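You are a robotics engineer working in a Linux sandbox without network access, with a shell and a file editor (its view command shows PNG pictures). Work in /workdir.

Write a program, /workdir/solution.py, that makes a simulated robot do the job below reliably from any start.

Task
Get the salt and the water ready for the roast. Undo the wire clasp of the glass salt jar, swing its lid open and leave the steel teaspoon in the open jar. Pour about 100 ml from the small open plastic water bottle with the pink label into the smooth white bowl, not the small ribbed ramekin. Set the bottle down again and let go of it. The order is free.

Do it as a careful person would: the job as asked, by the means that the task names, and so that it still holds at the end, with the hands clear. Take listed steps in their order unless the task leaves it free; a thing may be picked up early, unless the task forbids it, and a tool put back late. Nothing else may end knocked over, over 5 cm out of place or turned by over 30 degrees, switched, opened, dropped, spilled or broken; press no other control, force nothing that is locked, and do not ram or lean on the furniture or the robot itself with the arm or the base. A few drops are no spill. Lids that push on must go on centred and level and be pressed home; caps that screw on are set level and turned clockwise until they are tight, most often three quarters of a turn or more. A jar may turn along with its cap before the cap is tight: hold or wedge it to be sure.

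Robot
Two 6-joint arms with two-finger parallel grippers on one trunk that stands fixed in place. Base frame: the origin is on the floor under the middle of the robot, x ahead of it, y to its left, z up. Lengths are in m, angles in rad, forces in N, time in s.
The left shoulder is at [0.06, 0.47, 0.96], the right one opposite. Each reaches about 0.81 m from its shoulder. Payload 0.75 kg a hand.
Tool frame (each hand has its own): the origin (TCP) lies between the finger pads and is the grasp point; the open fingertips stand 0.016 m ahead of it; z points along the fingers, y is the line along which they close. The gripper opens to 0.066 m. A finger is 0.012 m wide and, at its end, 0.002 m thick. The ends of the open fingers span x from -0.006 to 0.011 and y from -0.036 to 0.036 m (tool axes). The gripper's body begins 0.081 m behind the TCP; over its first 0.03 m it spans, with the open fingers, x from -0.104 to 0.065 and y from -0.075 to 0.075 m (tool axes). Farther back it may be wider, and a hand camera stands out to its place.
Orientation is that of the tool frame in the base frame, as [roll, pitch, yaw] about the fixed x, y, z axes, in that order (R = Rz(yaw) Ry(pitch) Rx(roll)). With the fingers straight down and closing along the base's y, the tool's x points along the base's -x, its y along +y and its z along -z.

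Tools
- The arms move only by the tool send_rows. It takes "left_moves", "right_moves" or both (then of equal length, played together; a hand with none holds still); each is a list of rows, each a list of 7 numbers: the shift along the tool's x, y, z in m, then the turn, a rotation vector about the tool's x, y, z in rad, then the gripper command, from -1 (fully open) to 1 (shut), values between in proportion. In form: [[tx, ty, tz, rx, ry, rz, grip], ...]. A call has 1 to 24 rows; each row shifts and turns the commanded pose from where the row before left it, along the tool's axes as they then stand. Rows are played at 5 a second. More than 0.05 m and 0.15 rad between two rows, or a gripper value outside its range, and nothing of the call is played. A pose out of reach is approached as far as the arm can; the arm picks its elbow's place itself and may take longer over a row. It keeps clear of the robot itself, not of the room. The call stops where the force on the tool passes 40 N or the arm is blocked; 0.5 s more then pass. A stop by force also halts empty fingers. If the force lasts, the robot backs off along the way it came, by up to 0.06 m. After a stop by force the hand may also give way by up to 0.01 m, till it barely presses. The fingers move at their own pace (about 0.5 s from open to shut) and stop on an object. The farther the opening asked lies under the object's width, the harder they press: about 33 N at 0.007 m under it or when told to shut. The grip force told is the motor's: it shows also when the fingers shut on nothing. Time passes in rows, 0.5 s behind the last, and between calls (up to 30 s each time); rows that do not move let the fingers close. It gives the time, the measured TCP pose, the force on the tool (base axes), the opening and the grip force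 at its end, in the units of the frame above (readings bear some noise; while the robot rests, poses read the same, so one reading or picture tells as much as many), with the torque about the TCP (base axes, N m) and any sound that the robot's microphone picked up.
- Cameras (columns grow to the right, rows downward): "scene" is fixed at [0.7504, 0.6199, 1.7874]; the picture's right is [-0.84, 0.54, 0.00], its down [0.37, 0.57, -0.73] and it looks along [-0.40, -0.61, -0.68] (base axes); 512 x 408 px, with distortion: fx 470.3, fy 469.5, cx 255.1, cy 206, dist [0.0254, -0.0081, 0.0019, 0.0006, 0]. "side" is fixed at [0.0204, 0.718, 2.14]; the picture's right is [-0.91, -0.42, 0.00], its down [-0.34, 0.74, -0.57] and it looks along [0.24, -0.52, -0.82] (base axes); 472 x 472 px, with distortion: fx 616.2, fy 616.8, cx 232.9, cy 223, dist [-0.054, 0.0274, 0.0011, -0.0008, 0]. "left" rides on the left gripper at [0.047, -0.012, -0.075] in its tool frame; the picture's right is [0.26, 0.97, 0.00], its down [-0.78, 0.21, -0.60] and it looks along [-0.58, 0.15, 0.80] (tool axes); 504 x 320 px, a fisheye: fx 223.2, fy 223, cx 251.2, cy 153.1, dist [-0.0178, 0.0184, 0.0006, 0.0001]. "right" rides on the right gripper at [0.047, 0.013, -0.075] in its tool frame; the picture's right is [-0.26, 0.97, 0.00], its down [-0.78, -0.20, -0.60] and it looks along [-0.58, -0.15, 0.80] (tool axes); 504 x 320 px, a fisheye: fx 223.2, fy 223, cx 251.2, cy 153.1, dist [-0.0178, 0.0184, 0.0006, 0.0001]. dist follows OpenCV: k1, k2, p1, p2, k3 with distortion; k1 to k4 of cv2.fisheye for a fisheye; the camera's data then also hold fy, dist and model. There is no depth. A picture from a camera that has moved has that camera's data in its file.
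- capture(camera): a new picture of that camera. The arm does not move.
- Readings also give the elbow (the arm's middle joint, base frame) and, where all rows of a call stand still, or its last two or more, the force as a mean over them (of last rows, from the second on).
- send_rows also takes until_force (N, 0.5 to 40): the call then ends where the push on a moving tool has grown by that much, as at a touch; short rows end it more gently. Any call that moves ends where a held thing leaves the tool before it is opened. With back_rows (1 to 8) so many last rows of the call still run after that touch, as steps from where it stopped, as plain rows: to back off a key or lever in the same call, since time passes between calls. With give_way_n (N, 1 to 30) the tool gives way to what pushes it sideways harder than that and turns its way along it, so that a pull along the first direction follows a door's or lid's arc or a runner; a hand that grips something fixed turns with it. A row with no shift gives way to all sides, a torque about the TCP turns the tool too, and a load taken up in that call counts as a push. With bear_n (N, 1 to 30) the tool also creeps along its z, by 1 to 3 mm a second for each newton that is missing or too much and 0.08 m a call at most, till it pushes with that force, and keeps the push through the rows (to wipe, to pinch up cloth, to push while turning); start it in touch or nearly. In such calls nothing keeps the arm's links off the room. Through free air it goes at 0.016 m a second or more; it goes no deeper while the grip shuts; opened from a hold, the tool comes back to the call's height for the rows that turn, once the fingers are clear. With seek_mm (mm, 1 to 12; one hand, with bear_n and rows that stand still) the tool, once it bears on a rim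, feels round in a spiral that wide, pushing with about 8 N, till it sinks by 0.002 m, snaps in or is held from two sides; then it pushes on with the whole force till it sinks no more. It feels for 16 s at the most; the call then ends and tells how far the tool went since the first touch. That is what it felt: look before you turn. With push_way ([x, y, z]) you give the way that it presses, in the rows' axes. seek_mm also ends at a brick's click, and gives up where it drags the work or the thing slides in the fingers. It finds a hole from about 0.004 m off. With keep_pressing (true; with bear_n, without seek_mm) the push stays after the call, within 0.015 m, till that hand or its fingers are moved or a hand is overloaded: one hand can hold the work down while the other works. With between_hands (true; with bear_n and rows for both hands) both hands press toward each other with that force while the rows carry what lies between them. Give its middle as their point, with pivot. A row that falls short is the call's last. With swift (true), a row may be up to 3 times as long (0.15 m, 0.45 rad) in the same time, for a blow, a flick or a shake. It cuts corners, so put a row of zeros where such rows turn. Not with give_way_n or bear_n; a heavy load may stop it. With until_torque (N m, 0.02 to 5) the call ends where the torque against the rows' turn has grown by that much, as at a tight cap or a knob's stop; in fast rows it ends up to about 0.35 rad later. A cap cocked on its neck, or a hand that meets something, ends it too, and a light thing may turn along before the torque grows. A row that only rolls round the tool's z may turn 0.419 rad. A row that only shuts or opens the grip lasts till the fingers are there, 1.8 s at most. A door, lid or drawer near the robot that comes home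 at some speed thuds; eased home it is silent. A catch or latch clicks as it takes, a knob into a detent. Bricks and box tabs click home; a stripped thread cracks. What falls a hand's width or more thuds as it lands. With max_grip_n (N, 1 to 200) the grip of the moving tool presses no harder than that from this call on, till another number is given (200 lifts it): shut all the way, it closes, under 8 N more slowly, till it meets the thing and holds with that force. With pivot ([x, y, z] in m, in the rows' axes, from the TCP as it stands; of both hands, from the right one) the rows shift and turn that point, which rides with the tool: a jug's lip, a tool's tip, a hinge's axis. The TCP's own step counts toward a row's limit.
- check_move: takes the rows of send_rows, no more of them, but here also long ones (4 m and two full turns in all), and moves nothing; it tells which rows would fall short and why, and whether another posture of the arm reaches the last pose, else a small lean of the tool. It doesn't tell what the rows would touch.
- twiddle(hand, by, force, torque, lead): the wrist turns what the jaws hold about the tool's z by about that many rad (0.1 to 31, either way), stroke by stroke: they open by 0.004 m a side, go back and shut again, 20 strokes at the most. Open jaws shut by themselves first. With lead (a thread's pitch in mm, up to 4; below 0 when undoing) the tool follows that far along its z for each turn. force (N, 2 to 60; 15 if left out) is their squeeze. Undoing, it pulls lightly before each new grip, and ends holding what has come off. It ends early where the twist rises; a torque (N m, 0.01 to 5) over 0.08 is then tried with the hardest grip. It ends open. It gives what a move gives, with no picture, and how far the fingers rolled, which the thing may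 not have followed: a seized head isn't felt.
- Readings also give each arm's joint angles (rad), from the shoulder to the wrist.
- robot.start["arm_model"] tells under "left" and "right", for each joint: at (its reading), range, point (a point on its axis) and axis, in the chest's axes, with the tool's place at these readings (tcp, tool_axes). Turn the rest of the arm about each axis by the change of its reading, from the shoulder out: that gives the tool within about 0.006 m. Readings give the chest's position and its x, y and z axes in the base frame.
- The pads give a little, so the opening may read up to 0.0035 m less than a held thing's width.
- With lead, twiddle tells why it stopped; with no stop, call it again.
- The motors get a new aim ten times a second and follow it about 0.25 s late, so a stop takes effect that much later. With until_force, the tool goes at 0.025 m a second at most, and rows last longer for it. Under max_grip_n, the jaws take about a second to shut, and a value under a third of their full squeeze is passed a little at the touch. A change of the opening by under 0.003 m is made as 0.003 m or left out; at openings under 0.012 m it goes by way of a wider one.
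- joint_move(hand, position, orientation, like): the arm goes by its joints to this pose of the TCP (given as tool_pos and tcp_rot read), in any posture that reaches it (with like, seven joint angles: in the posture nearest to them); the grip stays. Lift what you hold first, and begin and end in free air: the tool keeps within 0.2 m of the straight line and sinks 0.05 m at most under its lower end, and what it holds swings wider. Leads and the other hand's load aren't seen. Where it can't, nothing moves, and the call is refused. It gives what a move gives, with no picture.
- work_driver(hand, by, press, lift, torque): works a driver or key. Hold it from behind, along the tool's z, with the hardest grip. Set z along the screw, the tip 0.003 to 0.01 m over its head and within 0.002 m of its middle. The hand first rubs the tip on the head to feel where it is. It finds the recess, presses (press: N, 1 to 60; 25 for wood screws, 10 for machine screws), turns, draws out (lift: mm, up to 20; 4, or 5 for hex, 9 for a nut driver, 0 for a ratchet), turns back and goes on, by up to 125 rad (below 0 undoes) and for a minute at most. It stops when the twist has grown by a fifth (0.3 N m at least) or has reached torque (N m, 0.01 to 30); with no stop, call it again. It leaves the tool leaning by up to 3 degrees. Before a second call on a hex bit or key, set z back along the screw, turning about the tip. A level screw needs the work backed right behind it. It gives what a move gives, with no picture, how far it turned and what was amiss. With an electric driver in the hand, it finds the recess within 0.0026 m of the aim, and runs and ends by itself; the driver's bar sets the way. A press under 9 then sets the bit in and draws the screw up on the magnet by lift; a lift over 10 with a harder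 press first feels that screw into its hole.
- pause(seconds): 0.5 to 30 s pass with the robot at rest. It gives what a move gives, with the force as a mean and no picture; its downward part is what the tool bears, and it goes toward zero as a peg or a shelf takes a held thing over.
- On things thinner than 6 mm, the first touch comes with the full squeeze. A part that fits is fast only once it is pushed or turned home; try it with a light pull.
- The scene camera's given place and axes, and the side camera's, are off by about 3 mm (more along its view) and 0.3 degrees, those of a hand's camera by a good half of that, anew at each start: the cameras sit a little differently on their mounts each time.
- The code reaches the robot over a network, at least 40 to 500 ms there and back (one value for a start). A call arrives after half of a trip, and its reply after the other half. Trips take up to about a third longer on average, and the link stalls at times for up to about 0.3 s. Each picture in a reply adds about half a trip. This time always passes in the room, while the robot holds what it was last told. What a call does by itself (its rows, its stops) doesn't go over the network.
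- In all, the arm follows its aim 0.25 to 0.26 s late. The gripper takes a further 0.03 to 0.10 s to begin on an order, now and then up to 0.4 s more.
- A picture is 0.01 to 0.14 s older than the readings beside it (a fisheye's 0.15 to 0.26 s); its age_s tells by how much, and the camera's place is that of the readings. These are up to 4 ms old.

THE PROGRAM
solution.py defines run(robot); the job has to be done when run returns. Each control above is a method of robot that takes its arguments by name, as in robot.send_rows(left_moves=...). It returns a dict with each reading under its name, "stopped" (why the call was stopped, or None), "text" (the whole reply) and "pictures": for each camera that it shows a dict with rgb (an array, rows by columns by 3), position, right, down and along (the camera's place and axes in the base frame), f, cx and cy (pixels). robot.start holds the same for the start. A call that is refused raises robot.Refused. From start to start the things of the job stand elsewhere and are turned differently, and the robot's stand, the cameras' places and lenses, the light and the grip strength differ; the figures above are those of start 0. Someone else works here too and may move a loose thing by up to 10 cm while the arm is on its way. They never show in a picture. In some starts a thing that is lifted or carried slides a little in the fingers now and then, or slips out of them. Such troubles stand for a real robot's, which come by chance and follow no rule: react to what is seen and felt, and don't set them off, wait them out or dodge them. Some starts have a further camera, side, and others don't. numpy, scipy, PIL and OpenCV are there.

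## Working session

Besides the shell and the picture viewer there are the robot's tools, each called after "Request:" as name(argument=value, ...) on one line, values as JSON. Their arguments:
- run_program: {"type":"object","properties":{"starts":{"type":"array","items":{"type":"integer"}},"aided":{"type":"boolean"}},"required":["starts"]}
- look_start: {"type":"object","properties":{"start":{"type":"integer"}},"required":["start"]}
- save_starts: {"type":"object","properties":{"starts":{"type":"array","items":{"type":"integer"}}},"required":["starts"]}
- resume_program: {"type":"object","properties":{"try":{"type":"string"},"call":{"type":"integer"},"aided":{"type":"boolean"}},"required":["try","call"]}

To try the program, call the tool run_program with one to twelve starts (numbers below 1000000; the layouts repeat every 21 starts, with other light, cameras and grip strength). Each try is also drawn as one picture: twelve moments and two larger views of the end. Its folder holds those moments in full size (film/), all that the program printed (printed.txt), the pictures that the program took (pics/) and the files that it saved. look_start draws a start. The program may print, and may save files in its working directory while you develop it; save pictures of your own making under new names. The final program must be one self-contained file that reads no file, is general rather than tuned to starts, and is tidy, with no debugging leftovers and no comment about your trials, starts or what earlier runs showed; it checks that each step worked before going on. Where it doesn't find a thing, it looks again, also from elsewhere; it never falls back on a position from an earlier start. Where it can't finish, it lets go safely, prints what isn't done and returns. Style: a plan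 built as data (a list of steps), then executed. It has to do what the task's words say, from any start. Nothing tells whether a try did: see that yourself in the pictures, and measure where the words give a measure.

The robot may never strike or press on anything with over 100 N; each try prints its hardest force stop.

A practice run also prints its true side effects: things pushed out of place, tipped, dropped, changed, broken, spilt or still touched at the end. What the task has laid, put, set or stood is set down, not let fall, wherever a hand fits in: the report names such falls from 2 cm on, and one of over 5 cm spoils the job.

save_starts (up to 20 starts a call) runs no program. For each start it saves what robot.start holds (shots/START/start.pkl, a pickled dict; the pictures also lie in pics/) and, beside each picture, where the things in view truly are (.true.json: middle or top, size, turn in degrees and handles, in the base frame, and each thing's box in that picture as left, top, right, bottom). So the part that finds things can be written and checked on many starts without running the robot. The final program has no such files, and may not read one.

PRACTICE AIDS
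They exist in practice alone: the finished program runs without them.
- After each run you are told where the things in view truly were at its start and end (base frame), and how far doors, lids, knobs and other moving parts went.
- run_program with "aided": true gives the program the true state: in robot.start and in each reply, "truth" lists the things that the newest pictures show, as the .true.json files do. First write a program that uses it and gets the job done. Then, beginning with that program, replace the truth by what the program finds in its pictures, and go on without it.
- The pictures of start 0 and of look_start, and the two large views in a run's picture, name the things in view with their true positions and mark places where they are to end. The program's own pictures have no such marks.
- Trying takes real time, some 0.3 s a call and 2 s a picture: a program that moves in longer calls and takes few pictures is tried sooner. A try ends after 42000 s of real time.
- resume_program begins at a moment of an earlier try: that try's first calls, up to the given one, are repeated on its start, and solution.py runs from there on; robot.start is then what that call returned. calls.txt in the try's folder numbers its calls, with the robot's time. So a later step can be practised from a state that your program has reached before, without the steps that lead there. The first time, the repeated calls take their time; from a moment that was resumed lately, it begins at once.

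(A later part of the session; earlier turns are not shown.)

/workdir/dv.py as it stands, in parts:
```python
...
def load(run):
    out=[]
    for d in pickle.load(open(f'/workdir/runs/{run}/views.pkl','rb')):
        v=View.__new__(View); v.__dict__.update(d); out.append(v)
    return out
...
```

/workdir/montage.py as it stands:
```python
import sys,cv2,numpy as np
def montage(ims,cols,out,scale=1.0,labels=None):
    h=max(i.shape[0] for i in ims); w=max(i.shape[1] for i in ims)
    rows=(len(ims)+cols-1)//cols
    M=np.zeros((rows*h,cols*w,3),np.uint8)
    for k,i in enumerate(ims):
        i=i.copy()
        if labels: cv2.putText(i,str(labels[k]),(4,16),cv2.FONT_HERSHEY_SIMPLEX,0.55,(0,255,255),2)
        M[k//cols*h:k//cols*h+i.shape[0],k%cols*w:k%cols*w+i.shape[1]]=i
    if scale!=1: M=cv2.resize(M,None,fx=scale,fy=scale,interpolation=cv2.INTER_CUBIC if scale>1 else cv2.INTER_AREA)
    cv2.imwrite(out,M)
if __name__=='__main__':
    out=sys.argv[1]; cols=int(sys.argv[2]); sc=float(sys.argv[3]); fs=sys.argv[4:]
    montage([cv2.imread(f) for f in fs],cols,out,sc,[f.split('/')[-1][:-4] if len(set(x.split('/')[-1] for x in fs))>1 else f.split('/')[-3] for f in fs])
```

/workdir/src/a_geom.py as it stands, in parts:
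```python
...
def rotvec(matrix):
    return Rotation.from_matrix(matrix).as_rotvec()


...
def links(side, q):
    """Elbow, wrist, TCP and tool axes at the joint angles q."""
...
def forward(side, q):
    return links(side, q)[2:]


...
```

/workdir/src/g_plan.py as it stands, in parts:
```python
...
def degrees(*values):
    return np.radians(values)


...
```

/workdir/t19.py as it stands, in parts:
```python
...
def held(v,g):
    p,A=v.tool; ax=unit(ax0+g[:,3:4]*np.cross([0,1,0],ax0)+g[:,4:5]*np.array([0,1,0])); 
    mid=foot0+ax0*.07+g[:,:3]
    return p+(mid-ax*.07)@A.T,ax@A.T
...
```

```bash
cd /workdir; for s in 0 7; do echo "== $s"; sed -n '/locate bottle/,$p' runs/019_start$s/notes.txt | head -24 | cut -c1-230; done; cat > t31.py <<'E'
from dv import *
def jac(side,q):
    p,A=forward(side,q); J=[]
    for i in range(6):
        d=np.zeros(6); d[i]=1e-6; p2,A2=forward(side,q+d); J.append(np.r_[p2-p,rotvec(A2@A.T)]/1e-6)
    return np.array(J).T
if __name__=='__main__':
  for r in sys.argv[1:]:
    F=pickle.load(open(f'runs/{r}/forces.pkl','rb'))
    T=np.array([jac(s,q).T@w for s,q,w,*_ in F]); print(r,len(F),'|tau| median',np.median(np.abs(T),0).round(2),'95%',np.percentile(np.abs(T),95,axis=0).round(2),'max',np.abs(T).max(0).round(2))
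    print('grip',sorted({round(f[4]) for f in F}))
    for k in np.argsort([-np.linalg.norm(f[2][:3]) for f in F])[:5]: print('  ',F[k][5],F[k][1].round(2),'%.0f N'%np.linalg.norm(F[k][2][:3]),T[k].round(2),F[k][3])
E
python3 t31.py 019_start0 019_start7 | head -20 | cut -c1-200
```

```text
== 0
87 v30 t83 locate bottle [0.3733 0.1865 0.8889] 0.421
101 v31 t97 bottle at hand 0 [0.3731 0.1873 0.8877] 0.540
104 v32 t100 bottle at hand 1 [0.3753 0.1883 0.8903] 0.535
109 v32 t106    truth bottle [0.369 0.183 0.972 89 0]
109 v32 t106     heard: crack
109 v32 t106 gap 0.043
109 v32 t106 TROUBLE the fingers have not got the bottle
111 v32 t109 STEP set the bottle down
111 v32 t109 STEP take the hands away
116 v32 t115 cpu 19.392
== 7
89 v30 t92 locate bottle [0.558 0.2848 0.8925] 0.438
102 v31 t108 bottle at hand 0 [0.5611 0.2813 0.8931] 0.483
105 v32 t112 bottle at hand 1 [0.5617 0.2824 0.8954] 0.470
108 v32 t116    truth bottle [0.558 0.285 0.973 64 0]
108 v32 t116 gap 0.049
111 v33 t119 held [0.0696 0.0017 0.0275] [-0.9532 0.003 -0.3024] 0.591
113 v35 t119 pour 0.442 (6.109 -1.222 0.015 0)
119 v36 t126 held [0.0714 0.0019 0.0349] [-0.9222 0.0005 -0.3866] 0.536
121 v37 t129 held [0.0724 0.0017 0.0339] [-0.9261 0.0005 -0.3774] 0.583
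123 v38 t132 held [0.0717 0.002 0.0346] [-0.9183 -0.007 -0.3958] 0.530
125 v39 t135 held [0.0718 0.0012 0.0352] [-0.9203 0.008 -0.3912] 0.566
129 v40 t147 held [0.0712 0.0015 0.0394] [-0.8952 0.003 -0.4456] 0.577
132 v42 t151    STOP stopped in row 8 (left hand): the force on the tool passed its limit a ([-0.464 0.874 0.66 -1.066 1.541 0.45] [-3 1.7 -2 -0.12 0.08 -0.1])
132 v42 t151 TROUBLE the pouring hand was stopped: stopped in row 8 (left hand): the force on the tool passed its limit at 40 N (the readings are from after the stop); the commanded pose is now the measured one
133 v42 t152 STEP set the bottle down
135 v44 t152 TROUBLE the left arm has no free way to where it is needed
135 v44 t152 STEP take the hands away
135 v44 t152 TROUBLE the left arm has no free way to where it is needed
135 v44 t152 STEP take the hands away
135 v44 t152 TROUBLE the left arm has no free way to where it is needed
135 v44 t152 cpu 21.210
019_start0 86 |tau| median [0.71 1.39 3.51 0.28 2.24 0.05] 95% [2.55 3.97 6.6  0.64 5.31 0.11] max [3.85 5.13 7.46 0.85 5.79 0.14]
grip [0, 28]
   48 [ 1.04  0.39  0.63 -0.13  1.9   0.45] 32 N [-0.64  3.68  6.66  0.13  5.49 -0.09] False
   88 [ 1.14  0.6   0.89 -0.58  0.96 -0.7 ] 32 N [ 2.75 -0.36 -5.7  -0.23 -5.32  0.03] False
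   80 [1.21 0.62 0.75 0.18 1.1  1.51] 32 N [ 0.9   3.86  7.46 -0.06  5.79  0.09] False
   81 [1.21 0.62 0.75 0.17 1.11 1.51] 32 N [ 0.64  3.23  7.07 -0.1   5.71  0.08] False
   47 [ 1.03  0.38  0.64 -0.13  1.89  0.45] 32 N [-0.71  4.    6.71  0.13  5.27 -0.07] False
019_start7 93 |tau| median [0.68 1.26 4.03 0.44 2.21 0.06] 95% [3.58 4.73 6.32 1.1  5.17 0.11] max [6.29 5.82 6.9  1.31 6.92 0.13]
grip [0, 24, 25]
   133 [-0.44  0.89  0.51 -1.07  1.64  0.35] 35 N [-5.69  1.8   4.06  0.73  6.55  0.08] False
   126 [-0.45  0.86  0.72 -1.13  1.54  0.38] 34 N [-6.29  0.95  4.38  1.18  6.21  0.12] False
   68 [-0.71  0.68  0.58  0.41  1.44  1.47] 33 N [ 2.91  3.64  6.9  -0.16  6.92 -0.04] False
   69 [-0.71  0.68  0.58  0.42  1.44  1.47] 31 N [ 2.2   3.78  6.74 -0.37  6.62 -0.03] False
   124 [-0.47  0.68  0.96 -1.08  1.34  0.7 ] 28 N [-5.15  1.8   5.42  1.31  5.06  0.02] False
```

```bash
cd /workdir && cat > t31.py <<'E'
from dv import *
def jac(side,q):
    w=links(side,q)[1]
    return np.array([(links(side,q+1e-6*np.eye(6)[i])[1]-w)/1e-6 for i in range(3)]).T
if __name__=='__main__':
  for r in sys.argv[1:]:
    F=pickle.load(open(f'runs/{r}/forces.pkl','rb'))
    T=np.array([jac(s,q).T@w[:3] for s,q,w,*_ in F]); print(r,len(F),'|tau| median',np.median(np.abs(T),0).round(2),'90%',np.percentile(np.abs(T),90,axis=0).round(2),'max',np.abs(T).max(0).round(2))
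    for k in np.argsort([f[1][2] for f in F])[:36:3]: print('  ',F[k][5],F[k][1].round(2),'%.0f N'%np.linalg.norm(F[k][2][:3]),T[k].round(2),F[k][2][3:],F[k][3])
E
python3 t31.py 019_start0 019_start7 | head -30 | cut -c1-200
```

```text
019_start0 86 |tau| median [0.25 2.01 1.35] 90% [0.62 3.88 2.15] max [0.99 5.42 2.89]
   48 [ 1.04  0.39  0.63 -0.13  1.9   0.45] 32 N [-0.13 -1.77  1.21] [ 0.29 -0.15  0.14] False
   20 [-1.03  0.37  0.64  0.13  1.89 -0.45] 29 N [ 0.38 -1.52  1.18] [-0.37 -0.17 -0.11] False
   84 [ 1.13  0.64  0.73 -0.11  1.12 -0.5 ] 4 N [ 0.62 -1.96 -1.16] [-0.3   0.26 -0.02] False
   80 [1.21 0.62 0.75 0.18 1.1  1.51] 32 N [ 0.05 -1.87  1.73] [ 0.36 -0.01 -0.09] False
   88 [ 1.14  0.6   0.89 -0.58  0.96 -0.7 ] 32 N [ 0.02  4.2  -1.14] [-0.18  0.21 -0.11] False
   106 [ 1.24  0.86  0.96 -1.34  0.5   1.43] 22 N [-0.66 -2.35  1.31] [ 0.1  -0.01  0.36] False
   109 [ 1.25  0.86  0.97 -1.34  0.49  1.44] 7 N [ 0.38  0.56 -0.48] [-0.05 -0.14 -0.32] False
   103 [ 1.25  0.86  0.97 -1.36  0.51  1.46] 24 N [-0.45 -3.21  1.03] [0.16 0.2  0.32] False
   50 [ 1.45  0.15  1.   -0.5   1.8   1.11] 26 N [-0.04  3.12 -1.46] [-0.31  0.24 -0.07] False
   41 [ 0.63  0.18  1.    0.24  1.61 -0.54] 23 N [-0.05 -2.44  1.51] [-0.2   0.32  0.14] False
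   51 [ 1.46  0.15  1.   -0.51  1.8   1.12] 27 N [-0.36  2.84 -1.7 ] [-0.34  0.25 -0.1 ] False
   17 [-0.78  0.    1.03 -0.01  1.78  0.01] 21 N [ 0.31  2.95 -1.09] [-0.37 -0.23 -0.06] False
019_start7 93 |tau| median [0.29 2.   1.81] 90% [0.63 3.54 2.5 ] max [1.16 4.11 2.93]
   128 [-0.44  1.1   0.35 -1.24  1.73 -0.  ] 7 N [-0.59 -0.53 -0.11] [ 0.05 -0.15  0.1 ] False
   69 [-0.71  0.68  0.58  0.42  1.44  1.47] 31 N [-0.22 -2.28  0.67] [0.1  0.36 0.12] False
   20 [-1.04  0.38  0.63  0.13  1.9  -0.45] 10 N [ 0.68 -2.38 -0.59] [ 0.25  0.25 -0.06] False
   132 [-0.46  0.87  0.66 -1.07  1.54  0.45] 4 N [0.1  0.59 0.56] [-0.12  0.08 -0.1 ] True
   67 [-0.47  0.2   0.98  0.26  1.54  1.01] 24 N [ 0.33 -2.07  1.66] [0.03 0.4  0.1 ] False
   14 [-0.64  0.18  1.   -0.23  1.6   0.54] 21 N [ 0.5  -1.81  1.6 ] [ 0.21  0.3  -0.12] False
   23 [-1.46  0.15  1.    0.52  1.8  -1.12] 27 N [ 0.23  3.16 -1.54] [0.29 0.22 0.1 ] False
   43 [ 0.78  0.    1.03  0.01  1.77 -0.  ] 23 N [-0.36  3.06 -1.26] [ 0.25 -0.18  0.09] False
   17 [-0.78 -0.    1.03 -0.01  1.77 -0.  ] 22 N [ 0.25  3.36 -0.99] [-0.29 -0.18 -0.08] False
   72 [-0.92  0.38  1.18  1.14  0.97  1.58] 20 N [ 0.21  3.54 -0.89] [-0.02  0.17  0.21] False
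   37 [ 0.26  0.03  1.19  0.37  1.69 -0.96] 20 N [ 0.35 -2.03  1.79] [-0.21  0.29  0.07] False
   66 [-0.24 -0.27  1.36  0.12  1.65  0.55] 16 N [ 0.39 -1.31  2.01] [-0.05  0.4   0.02] False
```

```bash
cd /workdir; cat > t32.py <<'E'
from dv import *
rows=[]
for r in sys.argv[1:]:
    V=[v for v in load(r) if v.tag=='water']; ims=[]
    for k in (0,2,3,5,7):
        if k>=len(V): ims.append(np.zeros((300,300,3),np.uint8)); continue
        v=V[k]; p,A=v.tool; foot,axis=p+A@v.held[0],A@v.held[1]
        im=np.ascontiguousarray(v.rgb[:300,100:400,::-1][::-1,::-1]); cv2.putText(im,'%s %.0f'%(r[-2:],np.degrees(np.arccos(axis[2]))),(4,14),0,.5,(0,0,255),1); ims.append(im)
    rows.append(np.hstack(ims))
cv2.imwrite('v/a.png',np.vstack(rows))
E
python3 t32.py 018_start3 018_start11 018_start17 018_start20
```

```text
(no output)
```

View /workdir/v/a.png

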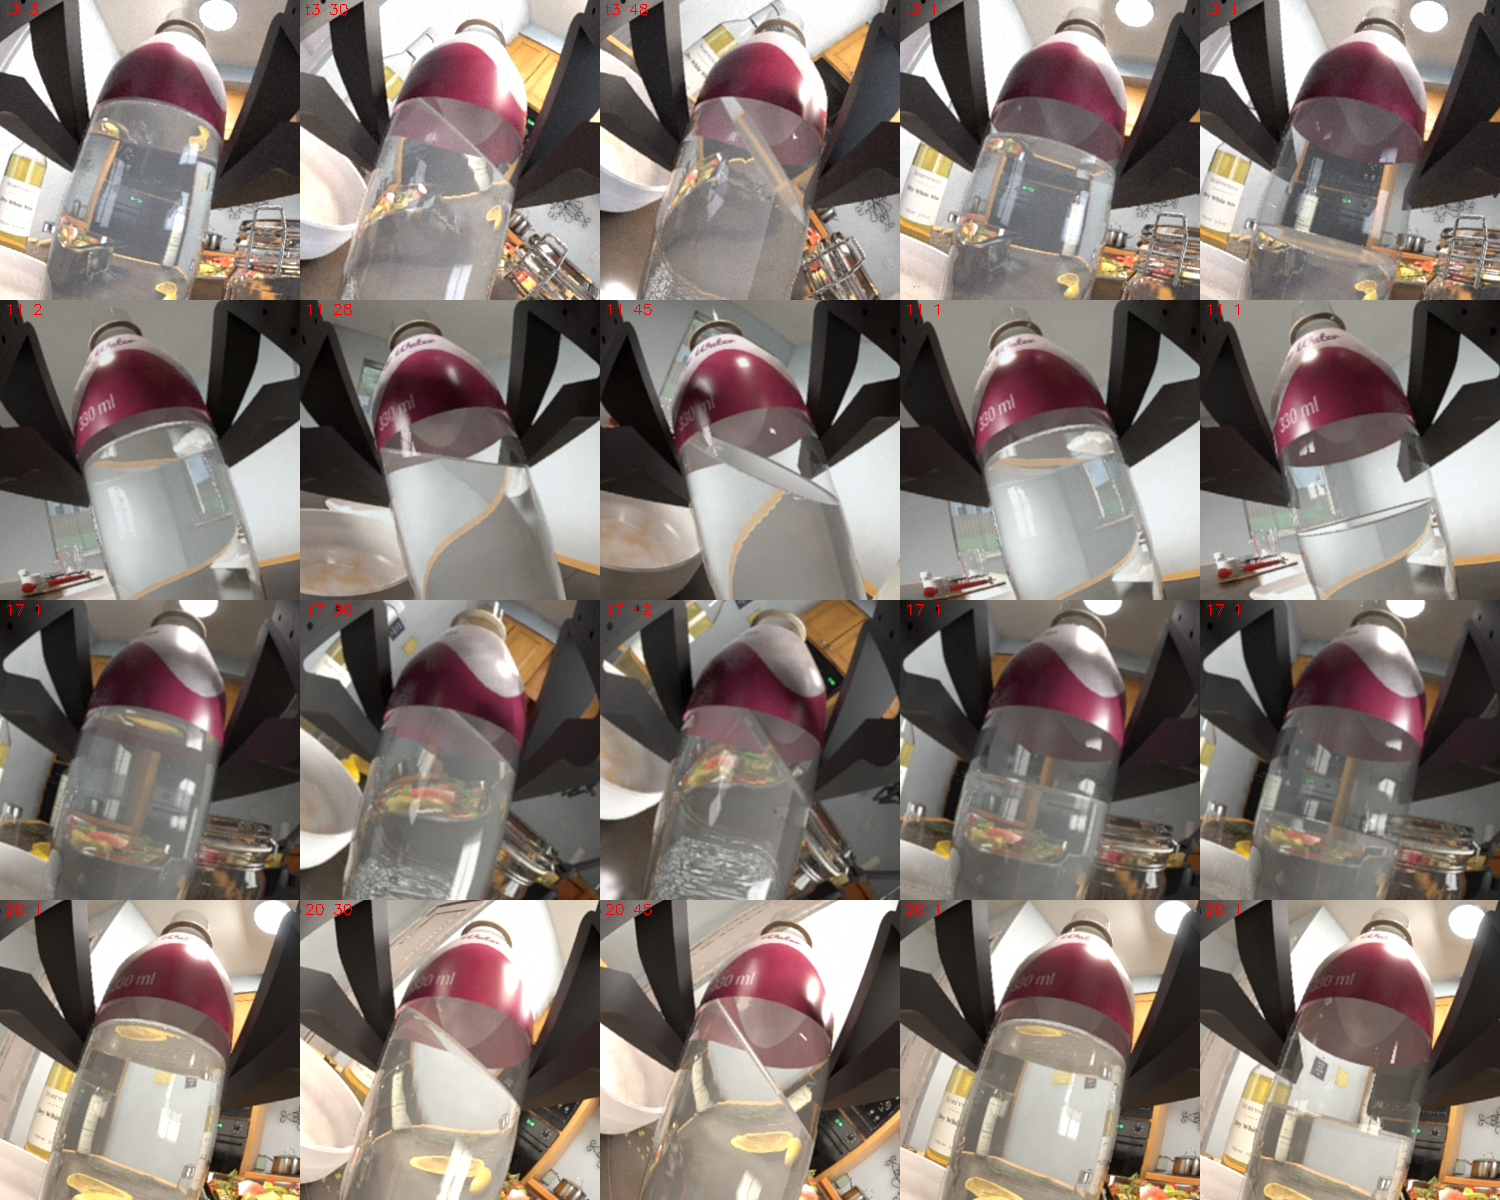

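```bash
cd /workdir && ls && wc -l src/*.py && cat mk.sh
```

```text
dv.py
e1.py
e10.py
e11.py
e12.py
e2.py
e3.py
e4.py
e5.py
e6.py
e7.py
e8.py
e9.py
lay.py
lib0.py
mk.sh
montage.py
o1.txt
o2.txt
pics
recal.py
runs
sfm.py
shots
solution.py
src
start0
t1.py
t10.py
t11.py
t12.py
t13.py
t14.py
t15.py
t16.py
t17.py
t18.py
t19.py
t2.py
t20.py
t21.py
t22.py
t23.py
t24.py
t25.py
t26.py
t27.py
t28.py
t29.py
t3.py
t30.py
t31.py
t32.py
t4.py
t5.py
t6.py
t7.py
t8.py
tools_list.py
v
x1.py
zoom.py
  205 src/a_geom.py
  169 src/b_arm.py
  109 src/c_calib.py
  149 src/d_room.py
   52 src/dev.py
  151 src/e_find.py
  182 src/f_fit.py
  253 src/g_plan.py
  177 src/h_job.py
  153 src/i_water.py
  110 src/j_jar.py
   46 src/k_spoon.py
   42 src/l_run.py
 1798 total
#!/bin/bash
# usage: mk.sh [extra.py] -> solution.py from src modules + dev hooks (+ experiment)
cat src/[a-l]_*.py src/dev.py $1 > solution.py && python3 -c "import ast;ast.parse(open('solution.py').read())"
```

```bash
cd /workdir && cat src/a_geom.py src/b_arm.py
```

```text
"""Open the salt jar, stand the teaspoon in it and pour 100 ml of water into the white bowl."""
import collections
import functools
import itertools

import cv2
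import numpy as np
from scipy import ndimage
from scipy.optimize import least_squares
from scipy.sparse.csgraph import dijkstra
from scipy.spatial.transform import Rotation

# ---------------------------------------------------------------- geometry

UP = np.array([0.0, 0.0, 1.0])
TABLE = 0.89


def unit(v):
    v = np.asarray(v, float)
    return v / np.linalg.norm(v, axis=-1, keepdims=True)


def rot(vector):
    return Rotation.from_rotvec(vector).as_matrix()


def rotvec(matrix):
    return Rotation.from_matrix(matrix).as_rotvec()


def rot_y(a):
    c, s = np.cos(a), np.sin(a)
    return np.array([[c, 0, s], [0, 1, 0], [-s, 0, c]])


def rot_z(a):
    c, s = np.cos(a), np.sin(a)
    return np.array([[c, -s, 0], [s, c, 0], [0, 0, 1]])


def heading(a):
    return np.stack([np.cos(a), np.sin(a), np.zeros_like(a)], -1)


def bearing(v):
    return np.arctan2(v[..., 1], v[..., 0])


def wrap(a):
    return (a + np.pi) % (2 * np.pi) - np.pi


def at_height(xy, z):
    return np.array([xy[0], xy[1], z])


def tilted(azimuth, tilt, roll=0.0):
    """Tool axes with the fingers tilted from straight down toward the azimuth, then rolled."""
    return rot_z(azimuth) @ rot_y(np.pi - tilt) @ rot_z(roll)


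def climb(score, start, reach, n=7, rounds=4):
    """The best guess near start and its score, sought on ever finer grids. score takes many guesses."""
    best, reach = np.array(start, float), np.array(reach, float)
    n = np.broadcast_to(n, best.shape)
    grid = np.array(list(itertools.product(*(np.linspace(-1, 1, k) for k in n))))
    for _ in range(rounds):
        guesses = best + grid * reach
        values = score(guesses)
        best, reach = guesses[values.argmax()], reach * 2 / np.maximum(n - 1, 1)
    return best, values.max()


def circle(centre, radius, z, n=48):
    return at_height(centre, z) + radius * heading(np.arange(n) * 2 * np.pi / n)


# ---------------------------------------------------------------- kinematics
# Joints: waist, shoulder, elbow, forearm roll, wrist pitch, wrist roll, signed as on the right arm.

SHOULDER = {"left": np.array([0.06, 0.47, 0.96]), "right": np.array([0.06, -0.47, 0.96])}
JOINT_SIGN = {"left": np.array([-1, 1, 1, -1, 1, -1]), "right": np.ones(6)}
UPPER_ARM, FOREARM, HAND, UPPER_ARM_KINK = 0.3058, 0.3, 0.2, 0.1959
JOINT_LOW = np.array([-3.054, -1.815, 0.035, -3.054, -1.832, -3.054])
JOINT_HIGH = np.array([3.054, 1.221, 3.106, 3.054, 2.199, 3.054])


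def links(side, q):
    """Elbow, wrist, TCP and tool axes at the joint angles q."""
    waist = rot_z(q[0])
    elbow = SHOULDER[side] + UPPER_ARM * waist @ rot_y(q[1] + UPPER_ARM_KINK)[:, 2]
    forearm = waist @ rot_y(q[1] + q[2])
    wrist = elbow + FOREARM * forearm[:, 2]
    axes = forearm @ rot_z(q[3]) @ rot_y(q[4]) @ rot_z(q[5])
    return elbow, wrist, wrist + HAND * axes[:, 2], axes


def forward(side, q):
    return links(side, q)[2:]


def postures(side, p, axes, margin=0.0):
    """All joint angles, at least margin inside their ranges, that put the tool at this pose."""
    w = p - HAND * axes[:, 2] - SHOULDER[side]
    d = np.linalg.norm(w)
    if not 0.1 < d < UPPER_ARM + FOREARM:
        return []
    waist, lean = bearing(w), np.arctan2(np.hypot(w[0], w[1]), w[2])
    upper = lean - np.arccos((UPPER_ARM**2 + d * d - FOREARM**2) / (2 * UPPER_ARM * d))
    lower = lean + np.arccos((FOREARM**2 + d * d - UPPER_ARM**2) / (2 * FOREARM * d))
    m = (rot_z(waist) @ rot_y(lower)).T @ axes
    shoulder = upper - UPPER_ARM_KINK
    found = [np.array([waist, shoulder, lower - shoulder, np.arctan2(s * m[1, 2], s * m[0, 2]),
                       s * np.arccos(np.clip(m[2, 2], -1, 1)), np.arctan2(s * m[2, 1], -s * m[2, 0])])
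             for s in (1, -1)]
    return [q for q in found if (q > JOINT_LOW + margin).all() and (q < JOINT_HIGH - margin).all()]


def posture_near(side, p, axes, like, margin=0.0):
    return min(postures(side, p, axes, margin), key=lambda q: np.abs(q - like).sum(), default=None)


# ---------------------------------------------------------------- cameras

def pick(image, pixels, outside=0.0):
    """The image's values between its pixels."""
    return ndimage.map_coordinates(image, [pixels[..., 1], pixels[..., 0]], np.float32, order=1, cval=outside)


def blur(image, sigma):
    return cv2.GaussianBlur(image, (0, 0), sigma)


def disc(size):
    return cv2.getStructuringElement(cv2.MORPH_ELLIPSE, (size, size))


class View:
    """One picture with its lens and the place that it was taken from."""

    def __init__(self, picture, name, joints=None):
        self.name, self.joints, self.rgb = name, joints, np.asarray(picture["rgb"])
        u, _, vt = np.linalg.svd(np.column_stack([picture[k] for k in ("right", "down", "along")]))
        self.told = np.array(picture["position"], float), u @ vt
        self.p, self.axes = self.told
        self.fisheye = picture.get("model") == "fisheye"
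        self.focus = np.array([picture["f"], picture.get("fy", picture["f"])], float)
        self.centre = np.array([picture["cx"], picture["cy"]], float)
        self.dist = np.array(picture.get("dist", np.zeros(5)), float)
        self.free = np.ones(self.rgb.shape[:2], np.uint8)

    def shade(self):
        """Brightness on a log scale, on which contrasts do not depend on the exposure."""
        return np.log(self.rgb.mean(2, dtype=np.float32) + 15)

    def colours(self):
        return [np.log(self.rgb[..., i].astype(np.float32) + 15) for i in range(3)]

    def pink(self):
        r, g, b = np.moveaxis(blur(self.rgb.astype(np.float32), 0.6), -1, 0)
        return np.clip(np.minimum(r - g, 2.5 * (b - g)) / (r + 25) / 0.3, 0, 1)

    def wires(self):
        """Thin bright lines, from 0 to 1."""
        line = cv2.morphologyEx(blur(self.shade, 0.6), cv2.MORPH_TOPHAT, disc(7))
        return line / (line + 0.25)

    def _stretch(self, angle):
        return np.polyval([*self.dist[3::-1], 1.0], angle * angle)

    def project(self, points):
        v = (np.asarray(points, float) - self.p) @ self.axes
        if self.fisheye:
            r = np.hypot(v[..., 0], v[..., 1]) + 1e-12
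            angle = np.minimum(np.arctan2(r, v[..., 2]), 1.6)
            return v[..., :2] * (angle * self._stretch(angle) / r)[..., None] * self.focus + self.centre
        x, y = (np.clip(v[..., i] / np.maximum(v[..., 2], 1e-6), -1.2, 1.2) for i in (0, 1))
        k1, k2, p1, p2, k3 = self.dist
        r2 = x * x + y * y
        gain = 1 + r2 * (k1 + r2 * (k2 + r2 * k3))
        return np.stack([x * gain + 2 * p1 * x * y + p2 * (r2 + 2 * x * x),
                         y * gain + 2 * p2 * x * y + p1 * (r2 + 2 * y * y)], -1) * self.focus + self.centre

    def sights(self, pixels):
        """Unit rays through the pixels, in the camera's own axes."""
        m = (np.asarray(pixels, float) - self.centre) / self.focus
        if self.fisheye:
            angle = r = np.linalg.norm(m, axis=-1, keepdims=True) + 1e-12
            for _ in range(8):
                angle = r / self._stretch(angle)
            return np.concatenate([m * np.sin(angle) / r, np.cos(angle)], -1)
        m = cv2.undistortPoints(m.reshape(-1, 1, 2), np.eye(3), self.dist).reshape(m.shape)
        return unit(np.concatenate([m, np.ones_like(m[..., :1])], -1))

    def rays(self, pixels):
        return self.sights(pixels) @ self.axes.T

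    def at_level(self, pixels, z):
        rays = self.rays(pixels)
        return self.p + rays * ((z - self.p[2]) / rays[..., 2:])
# ---------------------------------------------------------------- arms

OPEN, SHUT, WIDEST = -1.0, 1.0, 0.066
HALF_PLAY = np.array([0.002, 0.012, 0.009, 0.003, 0.006, 0.003])  # joint lag that friction causes
SAG = np.array([0.0, 0.007, 0.004, 0.0, 0.003, 0.0])
LONGEST_SWING = np.array([0.8, 0.6, 0.7, 1.0, 0.8, 1.5])


class Trouble(Exception):
    """A step could not be done."""


def opening(gap):
    return float(np.clip(1 - 2 * gap / WIDEST, OPEN, SHUT))


def between(start, end, step, turn):
    """Poses on the straight way from start (left out) to end."""
    (p, a), (goal, b) = start, end
    twist = rotvec(a.T @ b)
    n = max(1, int(np.ceil(max(np.linalg.norm(goal - p) / step, np.linalg.norm(twist) / turn))))
    return [(p + (goal - p) * t, a @ rot(twist * t)) for t in np.arange(1, n + 1) / n]


class Arm:
    """One arm, steered in true joint angles: its readings plus the offsets that calibration finds."""

    def __init__(self, robot, side):
        self.robot, self.side, self.reply = robot, side, robot.start
        self.offset, self.mount = np.zeros(6), np.zeros(6)
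        self.grip = OPEN
        self.way = np.zeros(6)
        self.trim = -SAG
        self.goal = self.readings()
        self.aim = forward(side, self.goal)
        self.mounted = View(robot.start["pictures"][side], side).told, self.aim

    def read(self, name):
        return self.reply[f"{self.side}_{name}"]

    def readings(self):
        """The joint angles as read, sharpened by the finer reading of the tool's pose."""
        q = np.delete(np.array(self.read("joint angles"), float), 2) * JOINT_SIGN[self.side]
        axes = Rotation.from_euler("xyz", self.read("tcp_rot")).as_matrix()
        exact = posture_near(self.side, np.array(self.read("tool_pos"), float), axes, q)
        return q if exact is None or np.abs(exact - q).max() > 0.006 else exact

    def joints(self):
        return self.readings() + self.offset

    def pose(self):
        return forward(self.side, self.joints())

    def target(self):
        """The pose that the arm was last sent to."""
        return forward(self.side, self.goal + self.offset)

    def _order(self, q):
        """The joint command that brings the arm to q, with friction and sag made up for."""
        step = q - self.offset - self.goal
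        self.way = np.where(np.abs(step) > 0.001, np.sign(step), self.way)
        self.goal = q - self.offset
        return np.clip(self.goal + self.trim + self.way * HALF_PLAY, JOINT_LOW + 0.02, JOINT_HIGH - 0.02)

    def _rows(self, q):
        rows = []
        for p, axes in between(self.aim, forward(self.side, self._order(q)), 0.049, 0.148):
            rows.append([*self.aim[1].T @ (p - self.aim[0]), *rotvec(self.aim[1].T @ axes), self.grip])
            self.aim = p, axes
        return rows

    def _stopped(self):
        if self.reply["stopped"]:
            self.goal, self.way = self.readings(), np.zeros(6)
            self.aim = forward(self.side, self.goal + self.trim)
        return self.reply["stopped"]

    def play(self, path, rest=1, **options):
        """Go through true joint angles, about one a row. Returns why it stopped, or None."""
        rows = [row for q in path for row in self._rows(q)]
        rows += [[0.0] * 6 + [self.grip]] * rest
        for part in np.array_split(np.array(rows), -(-len(rows) // 24)):
            self.reply = self.robot.send_rows(**{f"{self.side}_moves": part.tolist()}, **options)
            if self._stopped():
                return self.reply["stopped"]
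        return None

    def path_through(self, poses, step=0.02, turn=0.08):
        q, start, path = self.goal + self.offset, self.target(), []
        for end in poses:
            for p, axes in between(start, end, step, turn):
                last, q = q, posture_near(self.side, p, axes, q)
                if q is None or np.abs(q - last).max() > 0.6:
                    raise Trouble(f"the {self.side} arm cannot follow the way")
                path.append(q)
            start = end
        return path

    def follow(self, poses, step=0.02, turn=0.08, **options):
        return self.play(self.path_through(poses, step, turn), **options)

    def swing(self, q):
        """Go to q by the joints, through free air."""
        start = self.goal + self.offset
        n = int(np.ceil(np.abs((q - start) / LONGEST_SWING).max())) or 1
        for t in np.arange(1, n + 1) / n:
            before, goal = self.goal, start + (q - start) * t
            order = self._order(goal)
            p, axes = forward(self.side, order)
            try:
                self.reply = self.robot.joint_move(
                    hand=self.side, position=p.tolist(), orientation=Rotation.from_matrix(axes).as_euler("xyz").tolist(),
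                    like=np.insert(order * JOINT_SIGN[self.side], 2, 0.0).tolist())
                self.aim = p, axes
                stopped = self._stopped()
            except self.robot.Refused:
                self.goal = before
                stopped = self.play(np.linspace(before + self.offset, goal, 13)[1:])
            if stopped:
                raise Trouble(f"the {self.side} arm was stopped on its way: {stopped}")
        self.play([])
        self.learn()

    def learn(self):
        """In free air, take what the arm misses its goal by into the trim."""
        self.trim = np.clip(self.trim + self.goal - self.readings(), -0.08, 0.08)
        self.goal = self.readings()

    def settle(self, p, axes, within=0.0012, tries=4):
        """Close in on a nearby pose in free air."""
        for _ in range(tries):
            self.learn()
            now = self.pose()
            if np.linalg.norm(now[0] - p) < within and np.linalg.norm(rotvec(now[1].T @ axes)) < 0.012:
                break
            self.follow([(p, axes)])
        else:
            self.learn()

    def move(self, p, axes=None, step=0.02, within=0.0012):
        """Go straight to a pose through free air."""
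        axes = self.target()[1] if axes is None else axes
        stopped = self.follow([(p, axes)], step)
        if stopped:
            raise Trouble(f"the {self.side} hand was stopped on its way: {stopped}")
        self.settle(p, axes, within)

    def set_grip(self, grip, rows=3, **options):
        self.grip = grip
        self.play([], rest=rows, **options)
        return self.read("finger_gap")

    def look(self):
        """A picture from the hand, with the true poses of the camera and the tool."""
        view = View(self.robot.capture(camera=self.side)["pictures"][self.side], self.side)
        (eye, eye_axes), (p, axes) = self.mounted
        change = view.told[1] @ eye_axes.T
        view.joints = posture_near(self.side, view.told[0] + change @ (p - eye), change @ axes, self.readings())
        if view.joints is None or np.abs(view.joints - self.readings()).max() > 0.02:
            view.joints = self.readings()
        mask_hand(view)
        self.place(view)
        return view

    def place(self, view):
        view.tool = forward(self.side, view.joints + self.offset)
        view.p, view.axes = true_camera(view, self.offset, self.mount)
```

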